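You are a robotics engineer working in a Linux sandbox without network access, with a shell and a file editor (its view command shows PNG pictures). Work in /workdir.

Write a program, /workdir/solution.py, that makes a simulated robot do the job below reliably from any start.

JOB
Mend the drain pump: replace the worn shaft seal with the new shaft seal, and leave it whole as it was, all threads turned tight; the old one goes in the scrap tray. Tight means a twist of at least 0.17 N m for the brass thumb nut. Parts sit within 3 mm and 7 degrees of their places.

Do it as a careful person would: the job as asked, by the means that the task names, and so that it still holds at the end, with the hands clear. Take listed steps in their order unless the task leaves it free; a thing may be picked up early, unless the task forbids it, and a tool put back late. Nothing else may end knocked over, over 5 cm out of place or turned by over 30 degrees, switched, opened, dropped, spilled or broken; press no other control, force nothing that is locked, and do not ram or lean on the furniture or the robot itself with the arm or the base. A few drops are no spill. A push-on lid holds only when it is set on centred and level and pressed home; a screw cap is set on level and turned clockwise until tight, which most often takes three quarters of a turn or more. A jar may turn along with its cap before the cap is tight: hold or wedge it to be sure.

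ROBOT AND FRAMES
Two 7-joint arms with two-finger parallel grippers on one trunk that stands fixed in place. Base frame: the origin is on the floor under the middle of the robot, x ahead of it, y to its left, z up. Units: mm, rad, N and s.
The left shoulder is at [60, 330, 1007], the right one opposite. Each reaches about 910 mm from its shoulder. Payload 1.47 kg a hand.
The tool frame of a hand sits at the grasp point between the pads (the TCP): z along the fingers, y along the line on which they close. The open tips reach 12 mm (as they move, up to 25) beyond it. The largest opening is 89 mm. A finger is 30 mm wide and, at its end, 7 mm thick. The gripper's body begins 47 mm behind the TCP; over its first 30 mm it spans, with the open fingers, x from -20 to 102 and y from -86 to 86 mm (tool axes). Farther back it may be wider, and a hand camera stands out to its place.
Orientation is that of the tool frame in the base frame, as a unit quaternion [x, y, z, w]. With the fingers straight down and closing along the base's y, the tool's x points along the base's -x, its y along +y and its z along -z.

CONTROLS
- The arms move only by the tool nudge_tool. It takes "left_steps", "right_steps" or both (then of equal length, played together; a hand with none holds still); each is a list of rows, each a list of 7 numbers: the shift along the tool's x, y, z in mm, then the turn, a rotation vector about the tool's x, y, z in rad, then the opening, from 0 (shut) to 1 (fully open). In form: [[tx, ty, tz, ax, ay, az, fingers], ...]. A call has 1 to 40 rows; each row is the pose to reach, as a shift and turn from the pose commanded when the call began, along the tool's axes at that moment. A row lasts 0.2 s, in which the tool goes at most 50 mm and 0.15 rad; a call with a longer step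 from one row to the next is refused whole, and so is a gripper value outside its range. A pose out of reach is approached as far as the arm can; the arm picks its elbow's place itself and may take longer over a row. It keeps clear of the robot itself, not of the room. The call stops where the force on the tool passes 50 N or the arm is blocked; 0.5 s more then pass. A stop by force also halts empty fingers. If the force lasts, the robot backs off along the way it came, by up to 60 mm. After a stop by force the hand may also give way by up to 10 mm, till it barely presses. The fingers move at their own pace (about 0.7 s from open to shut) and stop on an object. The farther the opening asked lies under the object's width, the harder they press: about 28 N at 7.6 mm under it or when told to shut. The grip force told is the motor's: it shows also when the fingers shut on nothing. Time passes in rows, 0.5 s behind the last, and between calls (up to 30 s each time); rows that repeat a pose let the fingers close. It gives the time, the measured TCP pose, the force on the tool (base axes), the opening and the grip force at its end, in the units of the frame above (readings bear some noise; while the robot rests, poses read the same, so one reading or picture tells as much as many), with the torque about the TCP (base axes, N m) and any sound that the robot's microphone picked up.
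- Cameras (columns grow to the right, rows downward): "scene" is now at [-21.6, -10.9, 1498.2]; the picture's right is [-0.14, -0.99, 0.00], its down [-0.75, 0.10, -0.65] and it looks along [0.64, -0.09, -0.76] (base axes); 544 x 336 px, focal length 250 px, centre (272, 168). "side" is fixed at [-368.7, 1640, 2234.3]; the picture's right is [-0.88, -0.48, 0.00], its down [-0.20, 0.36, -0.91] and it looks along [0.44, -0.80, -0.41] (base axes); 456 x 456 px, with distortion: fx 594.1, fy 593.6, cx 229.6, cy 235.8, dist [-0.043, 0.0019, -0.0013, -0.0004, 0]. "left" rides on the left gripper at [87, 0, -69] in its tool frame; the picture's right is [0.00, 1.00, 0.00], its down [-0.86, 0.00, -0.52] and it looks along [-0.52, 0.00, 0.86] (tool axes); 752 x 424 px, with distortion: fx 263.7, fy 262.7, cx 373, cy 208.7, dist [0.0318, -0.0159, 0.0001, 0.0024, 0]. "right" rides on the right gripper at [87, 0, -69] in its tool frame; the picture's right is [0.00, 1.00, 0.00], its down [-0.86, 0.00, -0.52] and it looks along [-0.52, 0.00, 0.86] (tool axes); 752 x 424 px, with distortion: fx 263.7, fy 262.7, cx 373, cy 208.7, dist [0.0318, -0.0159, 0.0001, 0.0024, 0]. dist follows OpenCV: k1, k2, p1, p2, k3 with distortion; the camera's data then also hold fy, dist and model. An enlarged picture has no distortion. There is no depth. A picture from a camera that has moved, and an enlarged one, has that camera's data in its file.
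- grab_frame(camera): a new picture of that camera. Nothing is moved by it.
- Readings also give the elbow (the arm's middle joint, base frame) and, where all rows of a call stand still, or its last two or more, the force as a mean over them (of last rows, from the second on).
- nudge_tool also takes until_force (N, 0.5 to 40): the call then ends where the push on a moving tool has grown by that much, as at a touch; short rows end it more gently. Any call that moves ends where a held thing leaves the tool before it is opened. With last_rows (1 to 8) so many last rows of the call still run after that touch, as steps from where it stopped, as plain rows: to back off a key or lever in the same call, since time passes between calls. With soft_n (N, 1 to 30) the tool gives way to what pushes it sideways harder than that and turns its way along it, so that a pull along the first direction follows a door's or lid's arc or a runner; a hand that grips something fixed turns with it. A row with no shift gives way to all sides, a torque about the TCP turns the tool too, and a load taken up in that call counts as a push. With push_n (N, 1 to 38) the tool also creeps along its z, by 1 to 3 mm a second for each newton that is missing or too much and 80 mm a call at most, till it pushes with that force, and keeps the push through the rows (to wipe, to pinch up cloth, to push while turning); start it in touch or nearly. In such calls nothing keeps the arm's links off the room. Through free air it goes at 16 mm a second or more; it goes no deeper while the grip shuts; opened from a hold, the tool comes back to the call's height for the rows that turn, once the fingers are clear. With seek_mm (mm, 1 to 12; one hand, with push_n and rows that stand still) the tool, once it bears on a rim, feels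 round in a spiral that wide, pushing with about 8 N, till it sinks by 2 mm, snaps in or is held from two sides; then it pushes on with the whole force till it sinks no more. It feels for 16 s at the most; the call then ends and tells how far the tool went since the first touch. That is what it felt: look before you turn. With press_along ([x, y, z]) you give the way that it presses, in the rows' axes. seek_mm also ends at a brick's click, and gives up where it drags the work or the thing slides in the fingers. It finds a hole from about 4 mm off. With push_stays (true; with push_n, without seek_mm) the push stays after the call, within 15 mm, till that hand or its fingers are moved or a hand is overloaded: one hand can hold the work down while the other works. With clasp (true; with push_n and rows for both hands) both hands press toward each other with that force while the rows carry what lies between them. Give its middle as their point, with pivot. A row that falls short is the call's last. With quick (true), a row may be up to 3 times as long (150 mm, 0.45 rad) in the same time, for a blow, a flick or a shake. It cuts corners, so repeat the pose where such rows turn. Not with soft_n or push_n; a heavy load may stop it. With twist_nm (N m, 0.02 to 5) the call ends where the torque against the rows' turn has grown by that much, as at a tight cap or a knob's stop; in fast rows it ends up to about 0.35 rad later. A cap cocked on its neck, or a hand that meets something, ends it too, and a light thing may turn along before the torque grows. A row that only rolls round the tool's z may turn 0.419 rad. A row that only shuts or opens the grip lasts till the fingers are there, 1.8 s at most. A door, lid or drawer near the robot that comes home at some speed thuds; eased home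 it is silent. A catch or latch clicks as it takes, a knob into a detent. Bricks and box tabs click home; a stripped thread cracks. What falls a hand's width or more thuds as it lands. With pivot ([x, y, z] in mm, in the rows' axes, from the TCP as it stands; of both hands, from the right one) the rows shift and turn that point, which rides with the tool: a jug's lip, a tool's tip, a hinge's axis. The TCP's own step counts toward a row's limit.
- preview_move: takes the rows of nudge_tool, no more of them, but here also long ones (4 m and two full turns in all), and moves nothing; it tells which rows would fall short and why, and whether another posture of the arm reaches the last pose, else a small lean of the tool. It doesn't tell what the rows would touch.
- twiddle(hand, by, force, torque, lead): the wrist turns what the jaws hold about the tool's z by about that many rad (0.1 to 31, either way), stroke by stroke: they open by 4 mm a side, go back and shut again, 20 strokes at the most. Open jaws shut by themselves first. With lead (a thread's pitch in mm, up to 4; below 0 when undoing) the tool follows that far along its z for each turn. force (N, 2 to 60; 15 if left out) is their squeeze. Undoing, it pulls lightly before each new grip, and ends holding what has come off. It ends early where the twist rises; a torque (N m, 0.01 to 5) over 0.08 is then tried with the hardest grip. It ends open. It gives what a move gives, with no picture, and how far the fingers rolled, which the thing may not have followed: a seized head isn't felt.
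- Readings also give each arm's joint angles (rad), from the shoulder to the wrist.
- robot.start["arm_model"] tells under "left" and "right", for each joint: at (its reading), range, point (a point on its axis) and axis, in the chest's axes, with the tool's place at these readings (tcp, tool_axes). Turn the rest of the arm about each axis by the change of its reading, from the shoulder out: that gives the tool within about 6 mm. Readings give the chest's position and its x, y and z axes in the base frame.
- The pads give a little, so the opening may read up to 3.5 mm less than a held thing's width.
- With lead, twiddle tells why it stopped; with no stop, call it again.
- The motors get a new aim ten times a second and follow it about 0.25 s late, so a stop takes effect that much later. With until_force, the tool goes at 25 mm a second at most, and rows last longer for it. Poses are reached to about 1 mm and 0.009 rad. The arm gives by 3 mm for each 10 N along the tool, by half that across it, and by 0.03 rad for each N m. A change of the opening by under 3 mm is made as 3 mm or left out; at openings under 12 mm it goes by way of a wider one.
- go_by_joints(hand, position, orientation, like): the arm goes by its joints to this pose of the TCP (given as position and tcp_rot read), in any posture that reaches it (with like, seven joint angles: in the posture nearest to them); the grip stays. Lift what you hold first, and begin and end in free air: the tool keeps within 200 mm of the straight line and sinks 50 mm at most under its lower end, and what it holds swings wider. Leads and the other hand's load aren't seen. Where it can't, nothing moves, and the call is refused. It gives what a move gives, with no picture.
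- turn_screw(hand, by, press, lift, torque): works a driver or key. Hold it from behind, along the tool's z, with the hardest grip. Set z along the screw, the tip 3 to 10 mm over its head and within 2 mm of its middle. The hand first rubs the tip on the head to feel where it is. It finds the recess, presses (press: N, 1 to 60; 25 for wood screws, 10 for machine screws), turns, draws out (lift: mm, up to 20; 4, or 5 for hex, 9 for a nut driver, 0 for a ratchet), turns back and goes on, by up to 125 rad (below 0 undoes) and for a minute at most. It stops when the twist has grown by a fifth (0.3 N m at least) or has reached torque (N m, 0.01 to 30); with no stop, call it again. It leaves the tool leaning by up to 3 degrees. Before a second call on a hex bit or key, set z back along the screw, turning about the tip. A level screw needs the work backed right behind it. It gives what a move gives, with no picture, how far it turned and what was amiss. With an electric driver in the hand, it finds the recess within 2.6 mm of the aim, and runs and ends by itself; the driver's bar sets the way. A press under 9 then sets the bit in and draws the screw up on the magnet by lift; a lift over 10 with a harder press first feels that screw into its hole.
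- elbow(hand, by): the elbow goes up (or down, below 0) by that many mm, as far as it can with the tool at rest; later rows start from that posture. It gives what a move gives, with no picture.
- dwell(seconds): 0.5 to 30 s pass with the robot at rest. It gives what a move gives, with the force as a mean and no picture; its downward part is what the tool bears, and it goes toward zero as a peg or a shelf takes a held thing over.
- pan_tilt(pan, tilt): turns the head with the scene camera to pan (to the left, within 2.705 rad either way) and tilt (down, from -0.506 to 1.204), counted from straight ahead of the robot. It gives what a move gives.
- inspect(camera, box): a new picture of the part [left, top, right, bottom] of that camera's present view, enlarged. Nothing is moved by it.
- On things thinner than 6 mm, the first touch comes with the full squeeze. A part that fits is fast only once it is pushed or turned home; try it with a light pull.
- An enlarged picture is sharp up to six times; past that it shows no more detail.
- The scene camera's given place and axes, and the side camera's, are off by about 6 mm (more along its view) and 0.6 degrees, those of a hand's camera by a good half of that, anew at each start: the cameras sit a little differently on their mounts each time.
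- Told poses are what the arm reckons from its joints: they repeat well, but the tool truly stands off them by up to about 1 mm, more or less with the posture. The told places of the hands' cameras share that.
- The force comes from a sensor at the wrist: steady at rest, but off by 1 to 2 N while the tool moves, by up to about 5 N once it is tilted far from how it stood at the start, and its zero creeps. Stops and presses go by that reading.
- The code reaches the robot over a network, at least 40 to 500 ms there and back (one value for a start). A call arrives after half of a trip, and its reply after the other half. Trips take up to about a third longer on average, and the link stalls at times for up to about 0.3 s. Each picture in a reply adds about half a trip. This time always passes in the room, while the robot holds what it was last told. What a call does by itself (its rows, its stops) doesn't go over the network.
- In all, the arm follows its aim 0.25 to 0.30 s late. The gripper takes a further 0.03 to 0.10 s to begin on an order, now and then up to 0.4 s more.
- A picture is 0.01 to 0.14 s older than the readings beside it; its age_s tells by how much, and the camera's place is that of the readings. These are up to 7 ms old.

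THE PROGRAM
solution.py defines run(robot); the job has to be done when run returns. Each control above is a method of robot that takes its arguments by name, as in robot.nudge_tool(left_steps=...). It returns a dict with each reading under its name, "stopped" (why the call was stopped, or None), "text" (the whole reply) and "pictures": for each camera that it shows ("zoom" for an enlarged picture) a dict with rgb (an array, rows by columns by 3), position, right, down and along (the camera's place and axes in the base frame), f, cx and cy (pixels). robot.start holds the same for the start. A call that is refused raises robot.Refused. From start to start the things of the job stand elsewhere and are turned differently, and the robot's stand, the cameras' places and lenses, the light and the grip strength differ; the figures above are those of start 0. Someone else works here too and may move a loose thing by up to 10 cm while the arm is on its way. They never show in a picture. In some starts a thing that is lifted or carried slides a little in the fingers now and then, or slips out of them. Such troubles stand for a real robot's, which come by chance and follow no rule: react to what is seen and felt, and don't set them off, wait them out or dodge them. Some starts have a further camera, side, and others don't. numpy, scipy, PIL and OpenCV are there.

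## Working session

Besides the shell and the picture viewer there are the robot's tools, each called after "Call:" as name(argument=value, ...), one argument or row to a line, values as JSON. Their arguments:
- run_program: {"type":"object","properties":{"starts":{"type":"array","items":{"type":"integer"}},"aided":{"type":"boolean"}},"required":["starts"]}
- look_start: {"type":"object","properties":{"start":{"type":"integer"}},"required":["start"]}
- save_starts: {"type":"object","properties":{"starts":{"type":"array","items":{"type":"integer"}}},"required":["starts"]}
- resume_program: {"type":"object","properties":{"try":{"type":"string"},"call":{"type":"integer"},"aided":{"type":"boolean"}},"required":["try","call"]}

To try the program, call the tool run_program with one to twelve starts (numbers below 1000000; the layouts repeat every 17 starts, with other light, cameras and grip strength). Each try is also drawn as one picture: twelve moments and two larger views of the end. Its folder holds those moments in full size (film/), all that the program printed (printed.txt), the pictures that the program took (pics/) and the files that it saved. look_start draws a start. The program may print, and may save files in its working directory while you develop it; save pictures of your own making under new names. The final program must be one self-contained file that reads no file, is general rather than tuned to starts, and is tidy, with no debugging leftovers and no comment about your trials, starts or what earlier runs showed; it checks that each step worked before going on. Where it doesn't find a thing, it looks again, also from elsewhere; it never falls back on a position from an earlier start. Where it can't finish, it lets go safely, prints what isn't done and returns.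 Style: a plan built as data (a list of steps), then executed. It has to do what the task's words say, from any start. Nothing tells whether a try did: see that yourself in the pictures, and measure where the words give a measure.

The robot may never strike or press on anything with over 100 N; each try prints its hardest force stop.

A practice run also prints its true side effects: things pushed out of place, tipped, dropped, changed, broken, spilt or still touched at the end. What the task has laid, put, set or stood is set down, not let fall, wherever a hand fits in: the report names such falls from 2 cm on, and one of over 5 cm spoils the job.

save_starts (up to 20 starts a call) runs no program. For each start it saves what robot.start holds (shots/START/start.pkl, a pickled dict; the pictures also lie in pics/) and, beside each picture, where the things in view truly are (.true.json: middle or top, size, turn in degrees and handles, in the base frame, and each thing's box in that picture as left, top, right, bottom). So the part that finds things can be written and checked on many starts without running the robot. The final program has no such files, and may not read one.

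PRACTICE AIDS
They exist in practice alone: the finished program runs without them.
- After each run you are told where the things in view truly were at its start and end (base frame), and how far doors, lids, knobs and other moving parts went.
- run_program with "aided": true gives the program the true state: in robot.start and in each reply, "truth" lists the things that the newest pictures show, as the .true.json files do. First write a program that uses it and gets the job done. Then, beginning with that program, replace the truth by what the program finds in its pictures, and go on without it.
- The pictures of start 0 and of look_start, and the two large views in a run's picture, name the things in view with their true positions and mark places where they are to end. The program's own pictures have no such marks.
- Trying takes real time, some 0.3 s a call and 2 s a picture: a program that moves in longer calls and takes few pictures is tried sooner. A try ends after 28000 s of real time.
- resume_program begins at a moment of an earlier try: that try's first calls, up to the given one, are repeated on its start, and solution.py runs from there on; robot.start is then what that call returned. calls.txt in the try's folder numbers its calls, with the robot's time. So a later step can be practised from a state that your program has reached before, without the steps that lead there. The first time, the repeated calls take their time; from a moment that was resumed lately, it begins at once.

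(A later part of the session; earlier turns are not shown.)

```bash
cd /workdir && grep -n "TROUBLE" runs/017_start*/log.txt | cut -c1-260; echo; grep -n "heard" runs/017_start*/log.txt | sed 's/\[.*heard/ heard/' | cut -c1-160
```

```text
runs/017_start0/log.txt:354:  469.7 TROUBLE Trouble('the cap does not come off') at [('take_off', 1108)]
runs/017_start2/log.txt:628:  748.2 TROUBLE Slipped('the new seal slipped out of the fingers') at [('put_on', 1146), ('bring', 894), ('rise', 645), ('travel', 524), ('glide', 545), ('send', 487)]
runs/017_start2/log.txt:694:  783.7 TROUBLE Trouble('the new seal is not to be seen') at [('put_on', 1146), ('bring', 888), ('find', 809)]
runs/017_start2/log.txt:761:  822.6 TROUBLE Trouble('the new seal is not to be seen') at [('put_on', 1146), ('bring', 888), ('find', 809)]
runs/017_start2/log.txt:830:  864.4 TROUBLE Trouble('the new seal is not to be seen') at [('put_on', 1146), ('bring', 888), ('find', 809)]
runs/017_start5/log.txt:334:  456.2 TROUBLE Trouble('the impeller does not come off') at [('take_off', 1108)]
runs/017_start7/log.txt:664:  827.9 TROUBLE Slipped('the back plate slipped out of the fingers') at [('put_on', 1146), ('bring', 894), ('rise', 645), ('travel', 524), ('glide', 545), ('send', 487)]
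runs/017_start8/log.txt:218:  315.1 TROUBLE Slipped('the far nut slipped out of the fingers') at [('unscrew', 1088), ('shift', 495), ('send', 487)]
runs/017_start8/log.txt:358:  450.5 TROUBLE Slipped('the cover slipped out of the fingers') at [('take_off', 1110), ('park', 883), ('set_down', 866), ('hover', 672), ('travel', 524), ('glide', 545), ('send', 487)]
runs/017_start8/log.txt:438:  516.6 TROUBLE Trouble('the cover could not be gripped') at [('take_off', 1102)]
runs/017_start8/log.txt:460:  527.2 TROUBLE Trouble('the cover could not be gripped') at [('take_off', 1102)]
runs/017_start8/log.txt:482:  537.7 TROUBLE Trouble('the cover could not be gripped') at [('take_off', 1102)]
runs/017_start9/log.txt:516:  650.4 TROUBLE Trouble('the right hand cannot get to [523.  88. 888.]') at [('scrap', 1128), ('pick', 859), ('grip', 827), ('hover', 672), ('travel', 533)]
runs/017_start9/log.txt:534:  656.6 TROUBLE Trouble('the right hand cannot get to [523.  88. 888.]') at [('scrap', 1128), ('pick', 859), ('grip', 827), ('hover', 672), ('travel', 533)]
runs/017_start9/log.txt:552:  662.8 TROUBLE Trouble('the right hand cannot get to [523.  88. 888.]') at [('scrap', 1128), ('pick', 859), ('grip', 827), ('hover', 672), ('travel', 533)]
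runs/017_start9/log.txt:570:  668.1 TROUBLE Trouble('the right hand cannot get to [523.  88. 888.]') at [('scrap', 1128), ('pick', 859), ('grip', 827), ('hover', 672), ('travel', 533)]

runs/017_start0/log.txt:349:  464.8   #260 l 3  heard: pop
runs/017_start0/log.txt:868:  954.3   #619 l 3  heard: snap
runs/017_start1/log.txt:357:  502.9   #274 l 3  heard: pop
runs/017_start1/log.txt:784:  923.1   #568 l 3  heard: snap
runs/017_start10/log.txt:305:  467.2   #222 l 3  heard: pop
runs/017_start10/log.txt:712:  913.7   #504 l 3  heard: snap
runs/017_start11/log.txt:296:  435.3   #219 l 3  heard: pop
runs/017_start11/log.txt:752:  898.3   #539 l 3  heard: snap
runs/017_start2/log.txt:376:  499.7   #299 l 3  heard: pop
runs/017_start2/log.txt:627:  748.2   #469 l 5  heard: thud
runs/017_start2/log.txt:633:  750.5   #470 l 8  heard: thud, thud
runs/017_start3/log.txt:296:  422.6   #219 l 3  heard: pop
runs/017_start3/log.txt:757:  858.2   #539 l 3  heard: snap
runs/017_start4/log.txt:299:  443.3   #219 l 3  heard: pop
runs/017_start4/log.txt:707:  863.3   #502 l 3  heard: snap
runs/017_start5/log.txt:293:  415.4   #216 l 3  heard: pop
runs/017_start5/log.txt:763:  868.0   #544 l 3  heard: snap
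runs/017_start6/log.txt:302:  460.2   #222 l 3  heard: pop
runs/017_start6/log.txt:759:  955.0   #534 l 3  heard: snap
runs/017_start7/log.txt:358:  502.4   #275 l 3  heard: pop
runs/017_start7/log.txt:855:  992.8   #617 l 3  heard: snap
runs/017_start9/log.txt:351:  472.5   #271 l 3  heard: pop
```

View /workdir/runs/017_start0/film.png

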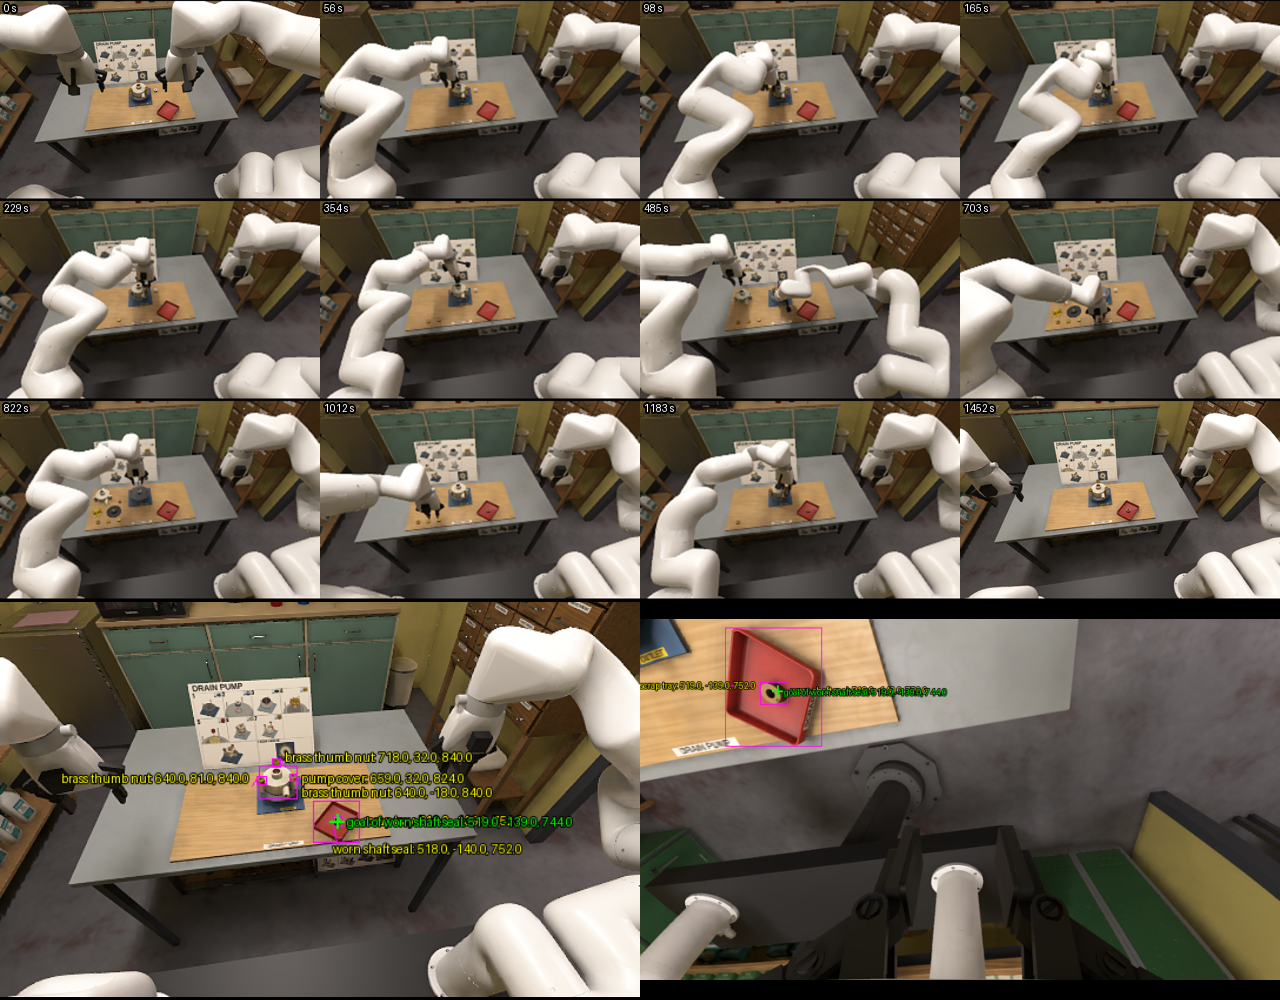

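```bash
cd /workdir && f(){ sed -n "$2p" runs/017_start$1/log.txt | grep -v "> unpin" | cut -c1-${3:-210}; echo ------; }; f 2 575,640; f 7 645,690
```

```text
  703.1   #438 l 13 [154.13 439.58 112.74   0.     0.     0.15   1.  ]  p [651.2 -20.2 923.6] F [ 0.25 -0.26  0.31] Tz -0.01 w 88.7 ff 0.1 roll 26 
  703.1   #439 grab_frame left tcp [651.2 -20.2 923.6] mount [-3.8  -2.67  4.29 -0.02 -0.16 -0.06] 
  703.1   TRUTH new seal [577, -270, 748] y-101 t0; back plate [564, 149, 750] y-90 t0; impeller [569, 252, 750] y-90 t0; pump cover [690, 226, 770] y-90 t0; impeller cap [640, 116, 746] y-90 t0; nut [490, 235,
  703.1   #440 inspect left tcp [651.2 -20.2 923.6] mount [-3.8  -2.67  4.29 -0.02 -0.16 -0.06] [250, 0, 511, 283]
  703.1 < fit locate_pump from Place([665.63 -19.63 740.1 ],0.33) by [-0.13  0.33  0.  ] 0.06 share 0.34
  703.1 < pump Place([665.49 -19.3  740.1 ],0.39)
  703.1 < lean [665.49 -19.3  788.1 ] 898.10 25.70 = 0
  703.1 > find new seal right
  706.6   #441 l 13 [-218.05 -412.06 -111.93   -0.      0.     -0.15    1.  ]  p [ 429.8  390.8 1036.4] F [ 0.25  0.04 -0.09] Tz -0.01 w 88.7 ff 0.1 roll 13 
  708.7   #442 r 7 [  72.86 -126.63  146.56    0.     -0.     -0.28    0.47]  p [ 522.7 -276.7  891.4] F [ 0.25 -0.22  0.25] Tz 0.0 w 42.0 ff 0.0 roll -14 
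  708.7   #443 grab_frame right tcp [ 522.7 -276.7  891.4] mount [-0.27  1.19 -2.99  0.    0.    0.  ] 
  708.7   TRUTH new seal [577, -270, 748] y-101 t0; back plate [564, 149, 750] y-90 t0; impeller [569, 252, 750] y-90 t0; pump cover [690, 226, 770] y-90 t0; impeller cap [640, 116, 746] y-90 t0; nut [490, 235,
  708.7   #444 inspect right tcp [ 522.7 -276.7  891.4] mount [-0.27  1.19 -2.99  0.    0.    0.  ] [313, 35, 433, 155]
  708.7 < spot_parts - Place([ 577.46 -270.58  740.1 ],0.00) 14 = ((Place([ 577.87 -270.    740.1 ],0.00),0.85))
  708.7 < find new seal right = Place([ 577.87 -270.    740.1 ],0.00)
  708.7 > grip right new seal Place([ 577.87 -270.    740.1 ],0.00) 186.61 0
  710.2   #445 r 3 [55.54 -0.57 -0.02 -0.    0.   -0.    0.54]  p [ 578.  -269.9  891.1] F [-0.25 -0.12  0.05] Tz 0.0 w 47.9 ff 0.0 roll -20 
  711.6   #446 r 4 [ -0.24  -0.06 102.05   0.     0.     0.     0.54]  p [ 577.9 -269.8  788.2] F [ 0.05 -0.02 -0.25] Tz 0.0 w 47.9 ff 0.0 roll -27 
  712.9   #447 r 3 [0.   0.   0.   0.   0.   0.   0.54]  p [ 578.  -269.8  788.6] F [-0.08 -0.12 -0.01] Tz 0.0 w 47.9 ff 0.0 roll -27 
  714.5   #448 r 5 [-0.07  0.07 16.61  0.    0.    0.    0.54] {'until_force': '6'} p [ 578.3 -270.2  772.2] F [0.03 0.   0.06] Tz 0.0 w 47.9 ff 0.0 roll -28 
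  716.1   #449 r 3 [0. 0. 0. 0. 0. 0. 0.]  p [ 578.2 -270.2  772.3] F [ 0.   -0.07  0.11] Tz 0.01 w 25.2 ff 27.9 roll -28 
  716.1 < grip right new seal Place([ 577.87 -270.    740.1 ],0.00) 186.61 0 = True
  717.8   #450 r 5 [   0.34    0.13 -126.05    0.      0.      0.      0.  ]  p [ 577.8 -269.7  898.5] F [ 0.03 -0.3  -0.14] Tz 0.0 w 25.2 ff 27.3 roll -19 
  717.8 < free_spot right new seal 215.08 = [495.36  -0.44 740.1 ]
  717.8 > set_down right [495.36  -0.44 740.1 ] 215.08
  720.3   #451 r 9 [ -50.15 -277.36    0.34    0.     -0.     -0.5     0.  ]  p [495.3   0.1 898.4] F [-0.17 -0.3  -0.04] Tz 0.0 w 25.2 ff 28.3 roll -25 
  722.0   #452 r 4 [ -0.15   0.32 110.03   0.    -0.     0.     0.  ]  p [495.6  -0.7 787.7] F [ 0.33 -0.1  -0.04] Tz 0.0 w 25.2 ff 27.4 roll -33 
  723.2   #453 r 3 [0. 0. 0. 0. 0. 0. 0.]  p [495.8  -0.7 788. ] F [ 0.27 -0.13  0.09] Tz 0.0 w 25.2 ff 28.3 roll -33 
  725.7   #454 r 12 [-0.05 -0.01 27.67  0.    0.    0.    0.  ] {'until_force': '3'} p [496.4   0.1 772.3] F [-0.24  0.03  0.17] Tz 0.0 w 25.2 ff 27.8 roll -34 stopped in row 9 (right hand): the force on the to
  726.9   #455 r 3 [-0.  -0.   1.5  0.   0.   0.   0. ]  p [495.9  -0.6 772.2] F [0.22 0.86 2.21] Tz 0.01 w 25.2 ff 27.6 roll -34 
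  728.2   #456 r 3 [ 0.17  0.25 -1.4   0.    0.    0.    0.  ]  p [495.8  -0.8 772.2] F [-0.1   0.25  1.08] Tz 0.0 w 25.2 ff 28.2 roll -34 
  729.6   #457 r 3 [0.   0.   0.   0.   0.   0.   0.47]  p [495.8  -0.8 772.2] F [-0.14  0.09  0.07] Tz 0.01 w 41.7 ff 0.0 roll -34 
  731.0   #458 r 4 [   0.23    0.04 -118.9     0.     -0.      0.      0.47]  p [495.9  -0.1 891.1] F [-0.54 -0.07 -0.13] Tz 0.0 w 41.7 ff 0.1 roll -28 
  731.0 > find new seal left
  734.1   #459 r 12 [-276.61  282.12 -146.09    0.     -0.      0.77    0.47]  p [ 431.2 -391.4 1036.3] F [-0.04  0.43 -0.23] Tz 0.01 w 41.7 ff 0.1 roll -32 
  735.1   #460 r 2 [-1.12 -1.24 -0.79  0.    0.01  0.    0.47]  p [ 430.9 -389.5 1037.4] F [-0.34  0.23 -0.23] Tz -0.01 w 41.7 ff 0.1 roll -32 
  738.1   #461 l 12 [-51.71 388.04 145.93   0.    -0.01   0.15   0.47]  p [440.6  -0.7 889.8] F [ 0.05 -0.06 -0.19] Tz -0.01 w 42.0 ff 0.1 roll 40 
  738.1   #462 grab_frame left tcp [440.6  -0.7 889.8] mount [-3.8  -2.67  4.29 -0.02 -0.16 -0.06] 
  738.1   TRUTH new seal [495, -1, 748] y-72 t0; back plate [564, 149, 750] y-90 t0; impeller [569, 252, 750] y-90 t0; pump cover [690, 226, 770] y-90 t0; nut [490, 235, 748] y-17 t0; nut [491, 114, 748] y-120 
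  738.1   #463 inspect left tcp [440.6  -0.7 889.8] mount [-3.8  -2.67  4.29 -0.02 -0.16 -0.06] [319, 38, 439, 158]
  738.1 < spot_parts - Place([495.36  -0.44 740.1 ],388.44) 14 = ((Place([495.29  -1.15 740.1 ],0.00),0.89))
  738.1 < find new seal left = Place([495.29  -1.15 740.1 ],0.00)
  738.1 > grip left new seal Place([495.29  -1.15 740.1 ],0.00) 225.39 0
  740.6   #464 l 8 [54.72  0.77 -1.13 -0.   -0.   -0.79  0.47]  p [495.3  -1.5 890.6] F [ 0.05 -0.06 -0.09] Tz -0.01 w 42.0 ff 0.1 roll 78 
  742.1   #465 l 4 [  0.12  -0.13 101.8    0.     0.     0.     0.47]  p [495.2  -0.9 789.4] F [0.25 0.04 0.51] Tz -0.01 w 42.0 ff 0.0 roll 75 
  743.3   #466 l 3 [0.   0.   0.   0.   0.   0.   0.47]  p [495.2  -0.7 789.2] F [ 0.13 -0.13  0.23] Tz -0.01 w 42.0 ff 0.1 roll 75 
  744.9   #467 l 5 [-0.05  0.11 17.16  0.    0.    0.    0.47] {'until_force': '6'} p [495.2  -0.9 772.2] F [ 0.02 -0.03  0.18] Tz -0.01 w 42.0 ff 0.0 roll 74 
  746.4   #468 l 3 [0. 0. 0. 0. 0. 0. 0.]  p [495.2  -0.9 772.2] F [-0.1   0.    0.07] Tz -0.01 w 26.0 ff 28.1 roll 74 
  746.4 < grip left new seal Place([495.29  -1.15 740.1 ],0.00) 225.39 0 = True
  748.2   #469 l 5 [  -0.      0.   -126.05    0.     -0.     -0.      0.  ]  p [495.3  -1.  898.5] F [-0.18 -0.03 -0.22] Tz -0.01 w 0.0 ff 22.7 roll 78 stopped in row 5 (left hand): the held thing left the too
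  748.2 TROUBLE Slipped('the new seal slipped out of the fingers') at [('put_on', 1146), ('bring', 894), ('rise', 645), ('travel', 524), ('glide', 545), ('send', 487)]
  748.2 STEP make safe call 469
  748.2 STEP put on new seal call 469
  748.2 > locate_pump 
  750.5   #470 l 8 [ 95.89 123.4  -25.6    0.     0.     0.79   1.  ]  p [650.2 -19.2 923.1] F [-0.28 -0.13 -0.42] Tz -0.01 w 88.7 ff 0.1 roll 29  heard: thud, thud
  750.5   #471 grab_frame left tcp [650.2 -19.2 923.1] mount [-3.8  -2.67  4.29 -0.02 -0.16 -0.06] 
  750.5   TRUTH 
  750.5   #472 inspect left tcp [650.2 -19.2 923.1] mount [-3.8  -2.67  4.29 -0.02 -0.16 -0.06] [251, 0, 512, 284]
  750.5 < fit locate_pump from Place([665.49 -19.3  740.1 ],0.39) by [-0.02 -0.12  0.  ] -0.09 share 0.35
  750.5 < pump Place([665.47 -19.42 740.1 ],0.30)
  750.5 < lean [665.47 -19.42 788.1 ] 898.10 25.70 = 0
  750.5 > find new seal
------
  815.3   #481 inspect left tcp [701.5 130.3 923.1] mount [ 1.27  2.56 -1.96 -0.3   0.    0.  ] [248, 0, 496, 273]
  815.3 < fit locate_pump from Place([716.9  129.78 739.4 ],-0.16) by [-0.37  0.06  0.  ] -0.12 share 0.35
  815.3 < pump Place([716.52 129.84 739.4 ],-0.29)
  815.3 < lean [716.52 129.84 787.4 ] 899.40 42 = 0
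  815.3 > find back plate left
  818.2   #482 l 7 [-118.96 -169.23   32.88   -0.     -0.      0.      0.64]  p [582.9 300.  890.2] F [ 0.24  0.16 -0.18] Tz 0.01 w 57.6 ff 0.0 roll -3 
  818.2   #483 grab_frame left tcp [582.9 300.  890.2] mount [ 1.27  2.56 -1.96 -0.3   0.    0.  ] 
  818.2   TRUTH new seal [717, 130, 796] y-11 t0; back plate [618, 299, 750] y-90 t0; impeller [620, 402, 750] y-90 t0; pump cover [739, 375, 770] y-90 t0; impeller cap [690, 265, 746] y-90 t0; nut [538, 385, 7
  818.2   #484 inspect left tcp [582.9 300.  890.2] mount [ 1.27  2.56 -1.96 -0.3   0.    0.  ] [285, 23, 457, 200]
  818.2 < spot_parts - Place([616.94 299.35 739.4 ],359.90) 14 = ((Place([617.01 299.2  739.4 ],0.00),0.84))
  818.2 < find back plate left = Place([617.01 299.2  739.4 ],0.00)
  818.2 > grip left back plate Place([617.01 299.2  739.4 ],0.00) 179.71 0
  820.0   #485 l 2 [34.1   0.48 -0.04  0.   -0.    0.    0.64]  p [617.5 299.  889.5] F [ 0.34 -0.04  0.02] Tz 0.02 w 57.6 ff 0.1 roll -5 
  821.6   #486 l 4 [ 0.04 -0.17 99.    0.   -0.   -0.    0.64]  p [617.3 299.5 791.2] F [0.14 0.16 0.02] Tz 0.01 w 57.6 ff 0.1 roll -8 
  822.9   #487 l 3 [0.   0.   0.   0.   0.   0.   0.64]  p [617.4 299.3 791.3] F [ 0.11  0.14 -0.03] Tz 0.01 w 57.6 ff 0.1 roll -8 
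  824.7   #488 l 5 [-0.05  0.11 19.07  0.    0.    0.    0.64] {'until_force': '6'} p [617.3 299.3 771.4] F [ 0.23 -0.18  0.15] Tz 0.01 w 57.6 ff 0.1 roll -8 
  826.2   #489 l 3 [0. 0. 0. 0. 0. 0. 0.]  p [617.4 299.3 771.6] F [0.22 0.06 0.2 ] Tz 0.01 w 41.9 ff 27.6 roll -9 
  826.2 < grip left back plate Place([617.01 299.2  739.4 ],0.00) 179.71 0 = True
  827.9   #490 l 5 [  -0.51    0.11 -127.37    0.     -0.     -0.      0.  ]  p [616.8 298.5 899.4] F [ 0.13 -0.18  0.25] Tz 0.01 w 0.0 ff 14.6 roll -4 stopped in row 5 (left hand): the held thing left the tool
  827.9 TROUBLE Slipped('the back plate slipped out of the fingers') at [('put_on', 1146), ('bring', 894), ('rise', 645), ('travel', 524), ('glide', 545), ('send', 487)]
  827.9 STEP make safe call 490
  827.9 STEP put on back plate call 490
  827.9 > locate_pump 
  830.0   #491 l 6 [ 85.97 167.95 -24.     0.     0.    -0.     1.  ]  p [700.7 129.5 923.1] F [0.03 0.12 0.05] Tz 0.01 w 88.7 ff 0.1 roll 12 
  830.0   #492 grab_frame left tcp [700.7 129.5 923.1] mount [ 1.27  2.56 -1.96 -0.3   0.    0.  ] 
  830.0   TRUTH new seal [717, 130, 796] y-11 t0; back plate [618, 301, 750] y-90 t0; impeller [620, 402, 750] y-90 t0; pump cover [739, 375, 770] y-90 t0; impeller cap [690, 265, 746] y-90 t0; nut [538, 385, 7
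  830.0   #493 inspect left tcp [700.7 129.5 923.1] mount [ 1.27  2.56 -1.96 -0.3   0.    0.  ] [245, 0, 495, 271]
  830.0 < fit locate_pump from Place([717.02 129.34 739.4 ],-0.29) by [-0.63  0.07  0.  ] 0.09 share 0.39
  830.0 < pump Place([716.39 129.41 739.4 ],-0.20)
  830.0 < lean [716.39 129.41 787.4 ] 899.40 42 = 0
  830.0 > find back plate
  833.1   #494 l 8 [-184.84 -174.07  -50.95   -0.01    0.44    0.05    0.  ]  p [517.5 305.  974.3] F [ 0.43  0.42 -0.45] Tz 0.02 w 0.0 ff 22.3 roll 12 
  833.1   #495 grab_frame left tcp [517.5 305.  974.3] mount [ 1.27  2.56 -1.96 -0.3   0.    0.  ] 
  833.1   TRUTH new seal [717, 130, 796] y-11 t0; back plate [618, 301, 750] y-90 t0; impeller [620, 402, 750] y-90 t0; pump cover [739, 375, 770] y-90 t0; impeller cap [690, 265, 746] y-90 t0; nut [538, 385, 7
  833.1 < spot_parts - Place([617.01 299.2  739.4 ],-0.20) 170 = ((Place([616.36 301.15 739.4 ],0.00),0.45),(Place([748.62 377.9  739.4 ],0.00),0.13),(Place([608.47 301.31 739.4 ],0.00),0.09))
  835.5   #496 l 5 [ 23.39   0.28 103.57   0.01  -0.44  -0.05   0.64]  p [582.9 300.8 889.7] F [ 0.03  0.02 -0.05] Tz 0.01 w 57.2 ff 0.1 roll -5 
  835.5   #497 grab_frame left tcp [582.9 300.8 889.7] mount [ 1.27  2.56 -1.96 -0.3   0.    0.  ] 
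  835.5   TRUTH new seal [717, 130, 796] y-11 t0; back plate [618, 301, 750] y-90 t0; impeller [620, 402, 750] y-90 t0; pump cover [739, 375, 770] y-90 t0; impeller cap [690, 265, 746] y-90 t0; nut [538, 385, 7
  835.5   #498 inspect left tcp [582.9 300.8 889.7] mount [ 1.27  2.56 -1.96 -0.3   0.    0.  ] [284, 24, 456, 201]
  835.5 < spot_parts - Place([616.36 301.15 739.4 ],0.00) 14 = ((Place([617.57 301.07 739.4 ],0.00),0.77))
  835.5 < find back plate = Place([617.57 301.07 739.4 ],0.00)
  835.5 > find back plate left
  837.3   #499 l 2 [ 0.92 -0.17 -0.37 -0.   -0.   -0.    0.64]  p [583.8 301.1 890.3] F [0.03 0.12 0.15] Tz 0.01 w 57.2 ff 0.0 roll -5 
  837.3   #500 grab_frame left tcp [583.8 301.1 890.3] mount [ 1.27  2.56 -1.96 -0.3   0.    0.  ] 
  837.3   TRUTH new seal [717, 130, 796] y-11 t0; back plate [618, 301, 750] y-90 t0; impeller [620, 402, 750] y-90 t0; pump cover [739, 375, 770] y-90 t0; impeller cap [690, 265, 746] y-90 t0; nut [538, 385, 7
------
```

```bash
cd /workdir && f(){ sed -n "$2p" runs/017_start$1/log.txt | grep -v "> unpin" | cut -c1-${3:-210}; echo ------; }; f 8 208,232 260; f 8 330,364 260; f 0 325,385 190
```

```text
  293.4   #150 l 3 [ 0.   -0.   -5.    0.    0.    0.    0.14]  p [719.7 129.8 863.9] F [ 1.68 -0.8  -6.22] Tz 0.02 w 24.9 ff 28.1 roll 162 
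  294.4   #151 l 2 [-0.06 -0.02  4.07 -0.   -0.   -0.    0.38]  p [719.8 129.8 864.6] F [-0.1  -0.13 -0.05] Tz 0.0 w 33.6 ff 0.1 roll 162 
  298.8   #152 l 16 [0.   0.   0.   0.   0.   5.68 0.14]  p [719.2 129.5 864.2] F [-0.1  -1.13  0.35] Tz -0.03 w 24.9 ff 27.9 roll -147 
  302.4   #153 l 15 [ 0.    0.    0.   -0.   -0.   -5.69  0.14]  p [719.1 129.8 865.1] F [-0.5   1.27  2.25] Tz -0.03 w 24.9 ff 27.9 roll 163 
  303.6   #154 l 3 [-0.    0.   -5.    0.    0.    0.    0.14]  p [719.1 129.8 865.1] F [ 1.2  -0.22 -6.03] Tz 0.02 w 24.9 ff 27.3 roll 163 
  304.6   #155 l 2 [ 0.03 -0.05  4.3   0.    0.   -0.    0.38]  p [719.8 129.7 865.4] F [-0.3  -0.33 -0.25] Tz 0.0 w 34.4 ff 0.0 roll 163 
  309.0   #156 l 16 [0.   0.   0.   0.   0.   5.7  0.14]  p [719.5 129.7 864.5] F [ 0.4  -0.83 -0.15] Tz -0.03 w 24.4 ff 28.7 roll -149 
  312.6   #157 l 15 [ 0.    0.    0.   -0.   -0.   -5.69  0.14]  p [719.6 129.7 865.2] F [ 0.2  -0.23  2.85] Tz 0.0 w 24.4 ff 27.8 roll 163 
  313.8   #158 l 3 [ 0.   -0.   -5.    0.    0.    0.    0.14]  p [719.8 129.6 869.4] F [-0.04 -0.19 -0.48] Tz 0.0 w 24.4 ff 28.4 roll 163 
  315.1   #159 l 2 [  0.    -0.   -10.     0.     0.     0.     0.14]  p [719.4 129.1 879.8] F [ 0.1  -0.23 -0.05] Tz 0.0 w 12.3 ff 0.1 roll 163 stopped in row 2 (left hand): the held thing left the tool; the commanded p
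  315.1 TROUBLE Slipped('the far nut slipped out of the fingers') at [('unscrew', 1088), ('shift', 495), ('send', 487)]
  315.1 STEP make safe call 159
  316.2   #160 l 3 [0.   0.   0.   0.   0.   0.   0.14]  p [719.4 129.1 879.6] F [ 0.18 -0.32  0.01] Tz -0.01 w 12.3 ff 0.0 roll 163 
  317.6   #161 l 3 [0.   0.   0.   0.   0.   0.   0.25]  p [719.4 129.1 879.6] F [ 0.18 -0.3   0.03] Tz -0.01 w 22.4 ff 0.1 roll 163 
  318.6   #162 l 2 [  0.     0.   -11.1    0.     0.    -0.     0.25]  p [719.4 129.4 891.1] F [ 0.1  -0.03 -0.05] Tz 0.0 w 22.4 ff 0.1 roll 164 
  318.6 STEP unscrew far nut call 162
  318.6 > find far nut
  320.5   #163 l 6 [0.   0.   0.   0.   0.   2.35 0.25]  p [719.1 129.4 891. ] F [ 0.   -0.23  0.05] Tz 0.0 w 22.4 ff 0.1 roll 34 
  322.7   #164 l 8 [-70.15 -70.89 -83.87  -0.17   0.41   0.77   0.  ]  p [623.8 158.  975.1] F [0.2  0.87 0.75] Tz -0.04 w 0.0 ff 22.3 roll -9 
  322.7   #165 grab_frame left tcp [623.8 158.  975.1] mount [ 1.84  2.19 -0.09  0.   -0.01 -0.  ] 
  322.7   TRUTH new seal [557, -3, 748] y0 t0; back plate [665, 130, 798] y-90 t0; impeller [665, 130, 818] y-90 t0; pump cover [660, 130, 824] y-90 t0; impeller cap [665, 130, 835] y-90 t0; nut [720, 130, 846] y28 t0; nut [491, 265, 748] y-140 t0; nut [490, 3
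  322.7 < spot_parts - Place([719.8 129.6 739.9],-0.17) 170 = ((Place([561.13   3.35 739.9 ],0.00),0.40),(Place([632.6   62.19 739.9 ],0.00),0.37),(Place([632.12 193.51 739.9 ],0.00),0.35))
  323.8   #166 l 2 [ 4.13 -1.59  2.05  0.   -0.   -0.    0.  ]  p [629.1 158.6 974.3] F [-0.2   0.67  0.65] Tz -0.03 w 0.0 ff 22.9 roll -10 
  323.8   #167 grab_frame left tcp [629.1 158.6 974.3] mount [ 1.84  2.19 -0.09  0.   -0.01 -0.  ] 
------
  425.8   #228 inspect left tcp [650.1 128.7 922.7] mount [ 1.84  2.19 -0.09  0.   -0.01 -0.  ] [243, 0, 496, 276]
  425.8 < fit locate_pump from Place([664.75 129.24 739.9 ],-0.15) by [0.02 0.34 0.  ] -0.05 share 0.31
  425.8 < pump Place([664.77 129.58 739.9 ],-0.19)
  425.8 < lean [664.77 129.58 793.9 ] 923.40 34 = 0
  425.8 > grip left cover Place([664.77 129.58 793.9 ],-0.19) 179.81 0
  427.0   #229 l 2 [14.79 -0.66 32.04 -0.    0.   -0.    0.56]  p [664.4 130.4 890.6] F [0.36 0.02 0.33] Tz 0.0 w 50.1 ff 0.1 roll 3 
  428.0   #230 l 2 [ 0.17  0.39  4.52 -0.    0.   -0.    0.56]  p [664.9 129.9 887.2] F [0.16 0.22 0.43] Tz 0.0 w 50.1 ff 0.0 roll 3 
  429.2   #231 l 3 [0.   0.   0.   0.   0.   0.   0.56]  p [664.9 129.9 887.2] F [0.17 0.13 0.38] Tz 0.0 w 50.1 ff 0.0 roll 3 
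  431.2   #232 l 7 [-0.08  0.12 25.82  0.    0.    0.    0.56] {'until_force': '6'} p [665.1 129.2 861.2] F [0.09 0.09 0.05] Tz 0.0 w 50.1 ff 0.0 roll 2 
  432.6   #233 l 3 [0. 0. 0. 0. 0. 0. 0.]  p [664.9 129.4 861. ] F [-0.21 -0.11  0.1 ] Tz 0.01 w 33.9 ff 28.1 roll 2 
  432.6 < grip left cover Place([664.77 129.58 793.9 ],-0.19) 179.81 0 = True
  433.8   #234 l 3 [-0.07  0.04 -4.5   0.    0.    0.    0.  ]  p [665.1 129.4 865.2] F [-0.03 -0.03 -1.27] Tz 0.0 w 33.9 ff 27.7 roll 2 
  435.0   #235 l 3 [-0.    0.01 -4.5   0.    0.    0.    0.  ]  p [665.3 129.4 870.1] F [-0.08  0.08 -1.4 ] Tz 0.0 w 33.9 ff 27.7 roll 2 
  436.2   #236 l 3 [-0.02 -0.03 -4.5   0.    0.    0.    0.  ]  p [664.7 129.4 874.4] F [-0.08 -0.21 -1.26] Tz -0.01 w 33.9 ff 27.4 roll 2 
  437.4   #237 l 3 [-0.02  0.07 -4.5   0.    0.    0.    0.  ]  p [664.7 129.4 879.1] F [-0.13 -0.01 -1.12] Tz 0.0 w 33.9 ff 27.8 roll 3 
  438.5   #238 l 3 [-0.04  0.   -4.5   0.    0.    0.    0.  ]  p [664.4 129.5 883.8] F [-0.06 -0.07 -1.34] Tz 0.0 w 33.9 ff 28.4 roll 3 
  439.7   #239 l 3 [-0.02  0.02 -4.5   0.    0.    0.    0.  ]  p [665.2 129.9 888.1] F [-0.24 -0.03 -1.28] Tz 0.0 w 33.9 ff 28.3 roll 3 
  440.9   #240 l 3 [-0.08  0.01 -4.5   0.    0.    0.    0.  ]  p [665.  129.5 892.8] F [-0.02 -0.01 -1.18] Tz 0.0 w 33.9 ff 27.9 roll 3 
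  442.1   #241 l 3 [-0.   0.  -4.5  0.   0.   0.   0. ]  p [665.  129.6 896.5] F [-0.05  0.01 -1.23] Tz 0.0 w 33.9 ff 28.0 roll 3 
  443.3   #242 l 3 [-0.01 -0.01 -4.5   0.    0.    0.    0.  ]  p [665.  129.8 901. ] F [-0.11 -0.1  -1.13] Tz 0.0 w 33.9 ff 27.7 roll 3 
  444.5   #243 l 3 [-0.03  0.03 -4.5   0.    0.    0.    0.  ]  p [665.1 129.8 906. ] F [-0.27 -0.12 -1.02] Tz 0.0 w 33.9 ff 28.1 roll 3 
  445.7   #244 l 3 [-0.09  0.04 -4.5   0.    0.    0.    0.  ]  p [665.  130.1 910.4] F [-0.18 -0.06 -1.16] Tz 0.0 w 33.9 ff 27.8 roll 4 
  446.9   #245 l 3 [-0.06  0.02 -4.5   0.    0.    0.    0.  ]  p [664.9 130.  914.9] F [-0.06 -0.26 -1.15] Tz -0.01 w 33.9 ff 27.6 roll 4 
  448.1   #246 l 3 [-0.01  0.09 -4.5   0.    0.    0.    0.  ]  p [664.9 129.9 919.6] F [-0.22 -0.17 -1.15] Tz 0.0 w 33.9 ff 28.2 roll 4 
  449.1   #247 l 2 [ 0.01 -0.   -4.16 -0.    0.   -0.    0.  ]  p [664.8 129.9 923.4] F [-0.11  0.09 -1.15] Tz 0.0 w 33.9 ff 27.8 roll 4 
  449.1 < free_spot left cover 179.81 = [695.59 374.48 739.9 ]
  449.1 > set_down left [695.59 374.48 739.9 ] 179.81
  450.5   #248 l 8 [  30.64 -245.13   -0.33    0.     -0.      0.      0.  ]  p [679.1 245.  923.7] F [-0.01 -0.01  0.05] Tz 0.0 w 0.0 ff 20.0 roll -7 stopped in row 4 (left hand): the held thing left the tool; the commanded p
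  450.5 TROUBLE Slipped('the cover slipped out of the fingers') at [('take_off', 1110), ('park', 883), ('set_down', 866), ('hover', 672), ('travel', 524), ('glide', 545), ('send', 487)]
  450.5 STEP make safe call 248
  450.5 STEP take off cover call 248
  450.5 > find cover
  452.2   #249 l 6 [-108.77   84.35  -51.52   -0.07    0.43    0.31    0.  ]  p [569.8 160.9 974.8] F [-0.01  0.99  0.55] Tz -0.03 w 0.0 ff 20.5 roll 4 
  452.2   #250 grab_frame left tcp [569.8 160.9 974.8] mount [ 1.84  2.19 -0.09  0.   -0.01 -0.  ] 
------
  441.4   #245 grab_frame left tcp [645.1  31.8 923.7] mount [ 4.45 -5.92 -7.62 -0.26 -0.14 -0.04] 
  441.4   TRUTH new seal [709, -82, 748] y-113 t0; back plate [664, 31, 798] y-90 t0; impeller [664, 31, 818] y-90 t0; pump cover [690, 276, 770] y-89 t0; impeller cap [664, 31, 835] y-90 t0
  441.4   #246 inspect left tcp [645.1  31.8 923.7] mount [ 4.45 -5.92 -7.62 -0.26 -0.14 -0.04] [246, 0, 487, 281]
  441.4 < fit locate_pump from Place([663.62  30.81 739.9 ],-0.17) by [-0.04  0.33  0.  ] 0.15 share 0.29
  443.1   #247 r 4 [-10.73   3.59 -11.74   0.     0.     0.     0.  ]  p [597.7  15.5 815.4] F [ 0.45 -0.13  0.46] Tz 0.04 w 0.0 ff 22.9 roll 95 
  444.2   #248 r 2 [-4.57  0.02 -6.56  0.    0.   -0.    0.  ]  p [597.8  15.8 823.5] F [ 0.4  -0.26  0.2 ] Tz 0.04 w 0.0 ff 22.8 roll 97 
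  445.6   #249 r 4 [   0.    0. -110.   -0.   -0.    0.    0.]  p [536.9  -0.3 913.6] F [ 0.5  -0.46  0.2 ] Tz 0.07 w 0.0 ff 22.1 roll 101 
  450.6   #250 r 22 [  75.86 -274.6  -170.46    1.01    0.12    2.62    0.  ]  p [ 453.2 -306.8 1010. ] F [-0.4  -0.76  1.1 ] Tz -0.02 w 0.0 ff 23.3 roll 9 
  452.7   #251 r 7 [-69.06  55.84 -17.63   0.05   0.12   0.76   0.  ]  p [ 429.6 -390.2 1036.4] F [ 0.1  -0.06  0.7 ] Tz -0.01 w 0.0 ff 22.8 roll -24 
  454.5   #252 l 6 [-73.81 -44.45 -51.19  -0.1    0.43   0.45   0.  ]  p [572.   76.9 974.7] F [ 0.19 -0.7   1.2 ] Tz 0.04 w 0.0 ff 22.8 roll -1 
  454.5   #253 grab_frame left tcp [572.   76.9 974.7] mount [ 4.45 -5.92 -7.62 -0.26 -0.14 -0.04] 
  454.5   TRUTH new seal [709, -82, 748] y-113 t0; back plate [664, 31, 798] y-90 t0; impeller [664, 31, 818] y-90 t0; pump cover [690, 276, 770] y-89 t0; impeller cap [664, 31, 835] y-90 t0
  454.5 < fit locate_pump from Place([663.12  32.81 739.9 ],-0.17) by [-0.46 -0.93  0.  ] 0.21 share 0.41
  454.5 < pump Place([662.65  31.87 739.9 ],0.04)
  454.5 < lean [662.65  31.87 827.9 ] 892.70 18 = 0
  454.5 > grip left cap Place([662.65  31.87 827.9 ],0.04) 180.04 0
  456.8   #254 l 6 [ 56.15  -0.31 118.93   0.1   -0.43  -0.45   0.36]  p [663.6  31.7 890.4] F [-0.21  0.    1.1 ] Tz 0.0 w 32.0 ff 0.0 roll 23 
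  457.8   #255 l 2 [-0.47 -0.11 16.74  0.   -0.   -0.    0.36]  p [662.   32.  873.4] F [-0.11  0.    1.1 ] Tz 0.0 w 32.0 ff 0.1 roll 23 
  459.0   #256 l 3 [0.   0.   0.   0.   0.   0.   0.36]  p [662.1  31.8 873.9] F [-0.05 -0.09  1.02] Tz -0.01 w 32.0 ff 0.1 roll 23 
  460.7   #257 l 5 [ 0.29  0.03 19.02  0.    0.    0.    0.36] {'until_force': '6'} p [662.6  32.1 855. ] F [-0.26 -0.21 -0.02] Tz -0.01 w 32.0 ff 0.1 roll 23 
  462.3   #258 l 3 [0. 0. 0. 0. 0. 0. 0.]  p [662.4  31.4 855.4] F [ 0.41 -1.67 -0.04] Tz 0.0 w 17.9 ff 27.7 roll 23 
  462.3 < grip left cap Place([662.65  31.87 827.9 ],0.04) 180.04 0 = True
  463.5   #259 l 3 [ 0.13  0.59 -4.5   0.    0.    0.    0.  ]  p [662.4  31.3 855.4] F [ 3.05 -2.88 -5.16] Tz -0.01 w 17.9 ff 28.0 roll 23 
  464.8   #260 l 3 [ 1.06  1.01 -4.5   0.    0.    0.    0.  ]  p [666.7  29.4 870.2] F [-0.93 -0.28 -6.7 ] Tz -0.01 w 17.9 ff 27.9 roll 23  heard: pop
  466.0   #261 l 3 [-0.31  0.1   4.5   0.    0.    0.    0.  ]  p [663.5  30.4 862.8] F [-2.17  1.58  3.63] Tz -0.01 w 17.9 ff 27.6 roll 23 
  467.2   #262 l 3 [-0.05 -0.21 -3.6   0.    0.    0.    0.  ]  p [663.5  30.4 862.8] F [-0.13  0.14  0.07] Tz -0.01 w 17.9 ff 27.4 roll 23 
  468.7   #263 l 3 [0.   0.   0.   0.   0.   0.   0.36]  p [663.5  30.4 862.8] F [0.01 0.02 0.01] Tz -0.01 w 32.0 ff 0.1 roll 23 
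  469.7   #264 l 2 [ -0.08   0.02 -28.1    0.     0.    -0.     0.36]  p [663.3  30.3 891.6] F [ 0.04 -0.01 -0.02] Tz -0.01 w 32.0 ff 0.1 roll 24 
  469.7 TROUBLE Trouble('the cap does not come off') at [('take_off', 1108)]
  469.7 STEP make safe call 264
  469.7 STEP take off cap call 264
  469.7 > pin 
  471.9   #265 l 8 [  28.29 -246.61   -0.01    0.      0.     -0.      0.36]  p [692.5 277.5 891.3] F [ 0.34 -0.21 -0.12] Tz -0.01 w 32.0 ff 0.2 roll 0 
  474.0   #266 r 7 [ 0.    0.    0.   -0.   -0.   -2.78  0.  ]  p [ 430.1 -390.4 1036.4] F [-0.3  -0.46  1.2 ] Tz -0.01 w 0.0 ff 22.4 roll 112 
  477.1   #267 r 12 [101.06 389.55 122.47  -0.24  -0.58  -0.76   0.  ]  p [536.6  -2.  914. ] F [ 0.   -0.36  0.3 ] Tz 0.05 w 0.0 ff 23.0 roll 101 
  478.6   #268 r 4 [ -3.81  -0.14 110.6    0.     0.    -0.     0.  ]  p [601.4  14.8 825.9] F [ 0.2  -0.26  0.4 ] Tz 0.04 w 0.0 ff 22.8 roll 100 
  479.8   #269 r 3 [0. 0. 0. 0. 0. 0. 0.]  p [601.3  15.  826. ] F [ 0.15 -0.2   0.35] Tz 0.03 w 0.0 ff 22.5 roll 100 
  481.8   #270 r 7 [ 8.83  0.   12.62  0.    0.    0.    0.  ] {'until_force': '3'} p [601.4  15.  816.3] F [-0.05 -0.06  0.95] Tz 0.05 w 0.0 ff 23.3 roll 100 stopped in row 7 (right hand): 
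  483.0   #271 r 3 [0.86 0.   1.23 0.   0.   0.   0.  ]  p [601.4  15.  816.3] F [-0.19 -0.53  2.57] Tz 0.05 w 0.0 ff 22.8 roll 100 
  484.2   #272 r 3 [ 2.67 -0.16  3.62  0.    0.    0.    0.  ]  p [601.3  15.  816.3] F [-2.3  -3.55 10.1 ] Tz 0.05 w 0.0 ff 21.6 roll 100 
  485.5   #273 r 3 [ 3.48 -0.99  3.06  0.    0.    0.    0.  ]  p [601.2  14.9 816.3] F [-2.21 -2.31 14.76] Tz 0.01 w 0.0 ff 22.0 roll 99 
  486.7   #274 r 3 [ 3.36 -0.58  3.14  0.    0.    0.    0.  ]  p [601.1  14.9 816.2] F [-2.86 -4.45 21.88] Tz 0.03 w 0.0 ff 21.7 roll 99 
  487.9   #275 r 3 [ 1.92 -1.19  0.38  0.    0.    0.    0.  ]  p [600.9  14.7 816.2] F [ 0.6  -0.57 21.5 ] Tz 0.03 w 0.0 ff 21.7 roll 98 
  489.2   #276 r 3 [ 0.83 -0.25  1.45  0.    0.    0.    0.  ]  p [601.   14.7 816.2] F [-1.7  -2.13 24.79] Tz -0.01 w 0.0 ff 22.3 roll 99 
  489.2 > locate_pump 
  491.6   #277 l 8 [-44.59 245.51 -32.66  -0.     0.    -0.     1.  ]  p [646.3  31.6 924.2] F [ 0.14 -0.11 -0.02] Tz 0.0 w 88.8 ff 0.1 roll 24 
  491.6   #278 grab_frame left tcp [646.3  31.6 924.2] mount [ 4.45 -5.92 -7.62 -0.26 -0.14 -0.04] 
  491.6   TRUTH new seal [709, -82, 748] y-113 t0; back plate [664, 31, 798] y-90 t0; impeller [664, 31, 818] y-90 t0; pump cover [690, 276, 770] y-89 t0; impeller cap [664, 31, 836] y-96 t0
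  491.6   #279 inspect left tcp [646.3  31.6 924.2] mount [ 4.45 -5.92 -7.62 -0.26 -0.14 -0.04] [245, 0, 486, 280]
  491.6 < fit locate_pump from Place([664.15  31.37 739.9 ],0.04) by [-0.58 -0.21  0.  ] 0.04 share 0.26
  493.3   #280 r 4 [-12.88   3.02 -12.93   0.     0.     0.     0.  ]  p [601.3  14.9 816.3] F [0.71 0.26 1.7 ] Tz 0.04 w 0.0 ff 22.5 roll 100 
  494.4   #281 r 2 [-4.59 -0.   -6.55 -0.   -0.    0.    0.  ]  p [601.   14.8 824.3] F [ 0.35  0.14 -0.25] Tz 0.04 w 0.0 ff 22.8 roll 100 
  495.8   #282 r 4 [  -0.   -0. -110.   -0.   -0.    0.    0.]  p [539.6  -1.3 913.6] F [ 0.45 -0.16 -0.05] Tz 0.05 w 0.0 ff 23.1 roll 101 
  500.8   #283 r 22 [  77.41 -272.73 -172.16    1.02    0.12    2.62    0.  ]  p [ 454.5 -307.1 1011.2] F [-0.35  0.44  0.85] Tz -0.01 w 0.0 ff 23.0 roll -3 
  502.9   #284 r 7 [-69.46  55.26 -17.46   0.05   0.12   0.76   0.  ]  p [ 430.5 -390.1 1037.6] F [-0.45  0.24  0.55] Tz 0.0 w 0.0 ff 22.8 roll -34 
  504.7   #285 l 6 [-73.68 -44.38 -50.84  -0.1    0.43   0.45   0.  ]  p [573.3  76.5 974.7] F [ 0.54 -0.41  0.08] Tz 0.02 w 0.0 ff 20.1 roll 0 
  504.7   #286 grab_frame left tcp [573.3  76.5 974.7] mount [ 4.45 -5.92 -7.62 -0.26 -0.14 -0.04] 
  504.7   TRUTH new seal [709, -82, 748] y-113 t0; back plate [664, 31, 798] y-90 t0; impeller [664, 31, 818] y-90 t0; pump cover [690, 276, 770] y-89 t0; impeller cap [664, 31, 836] y-96 t0
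------
```

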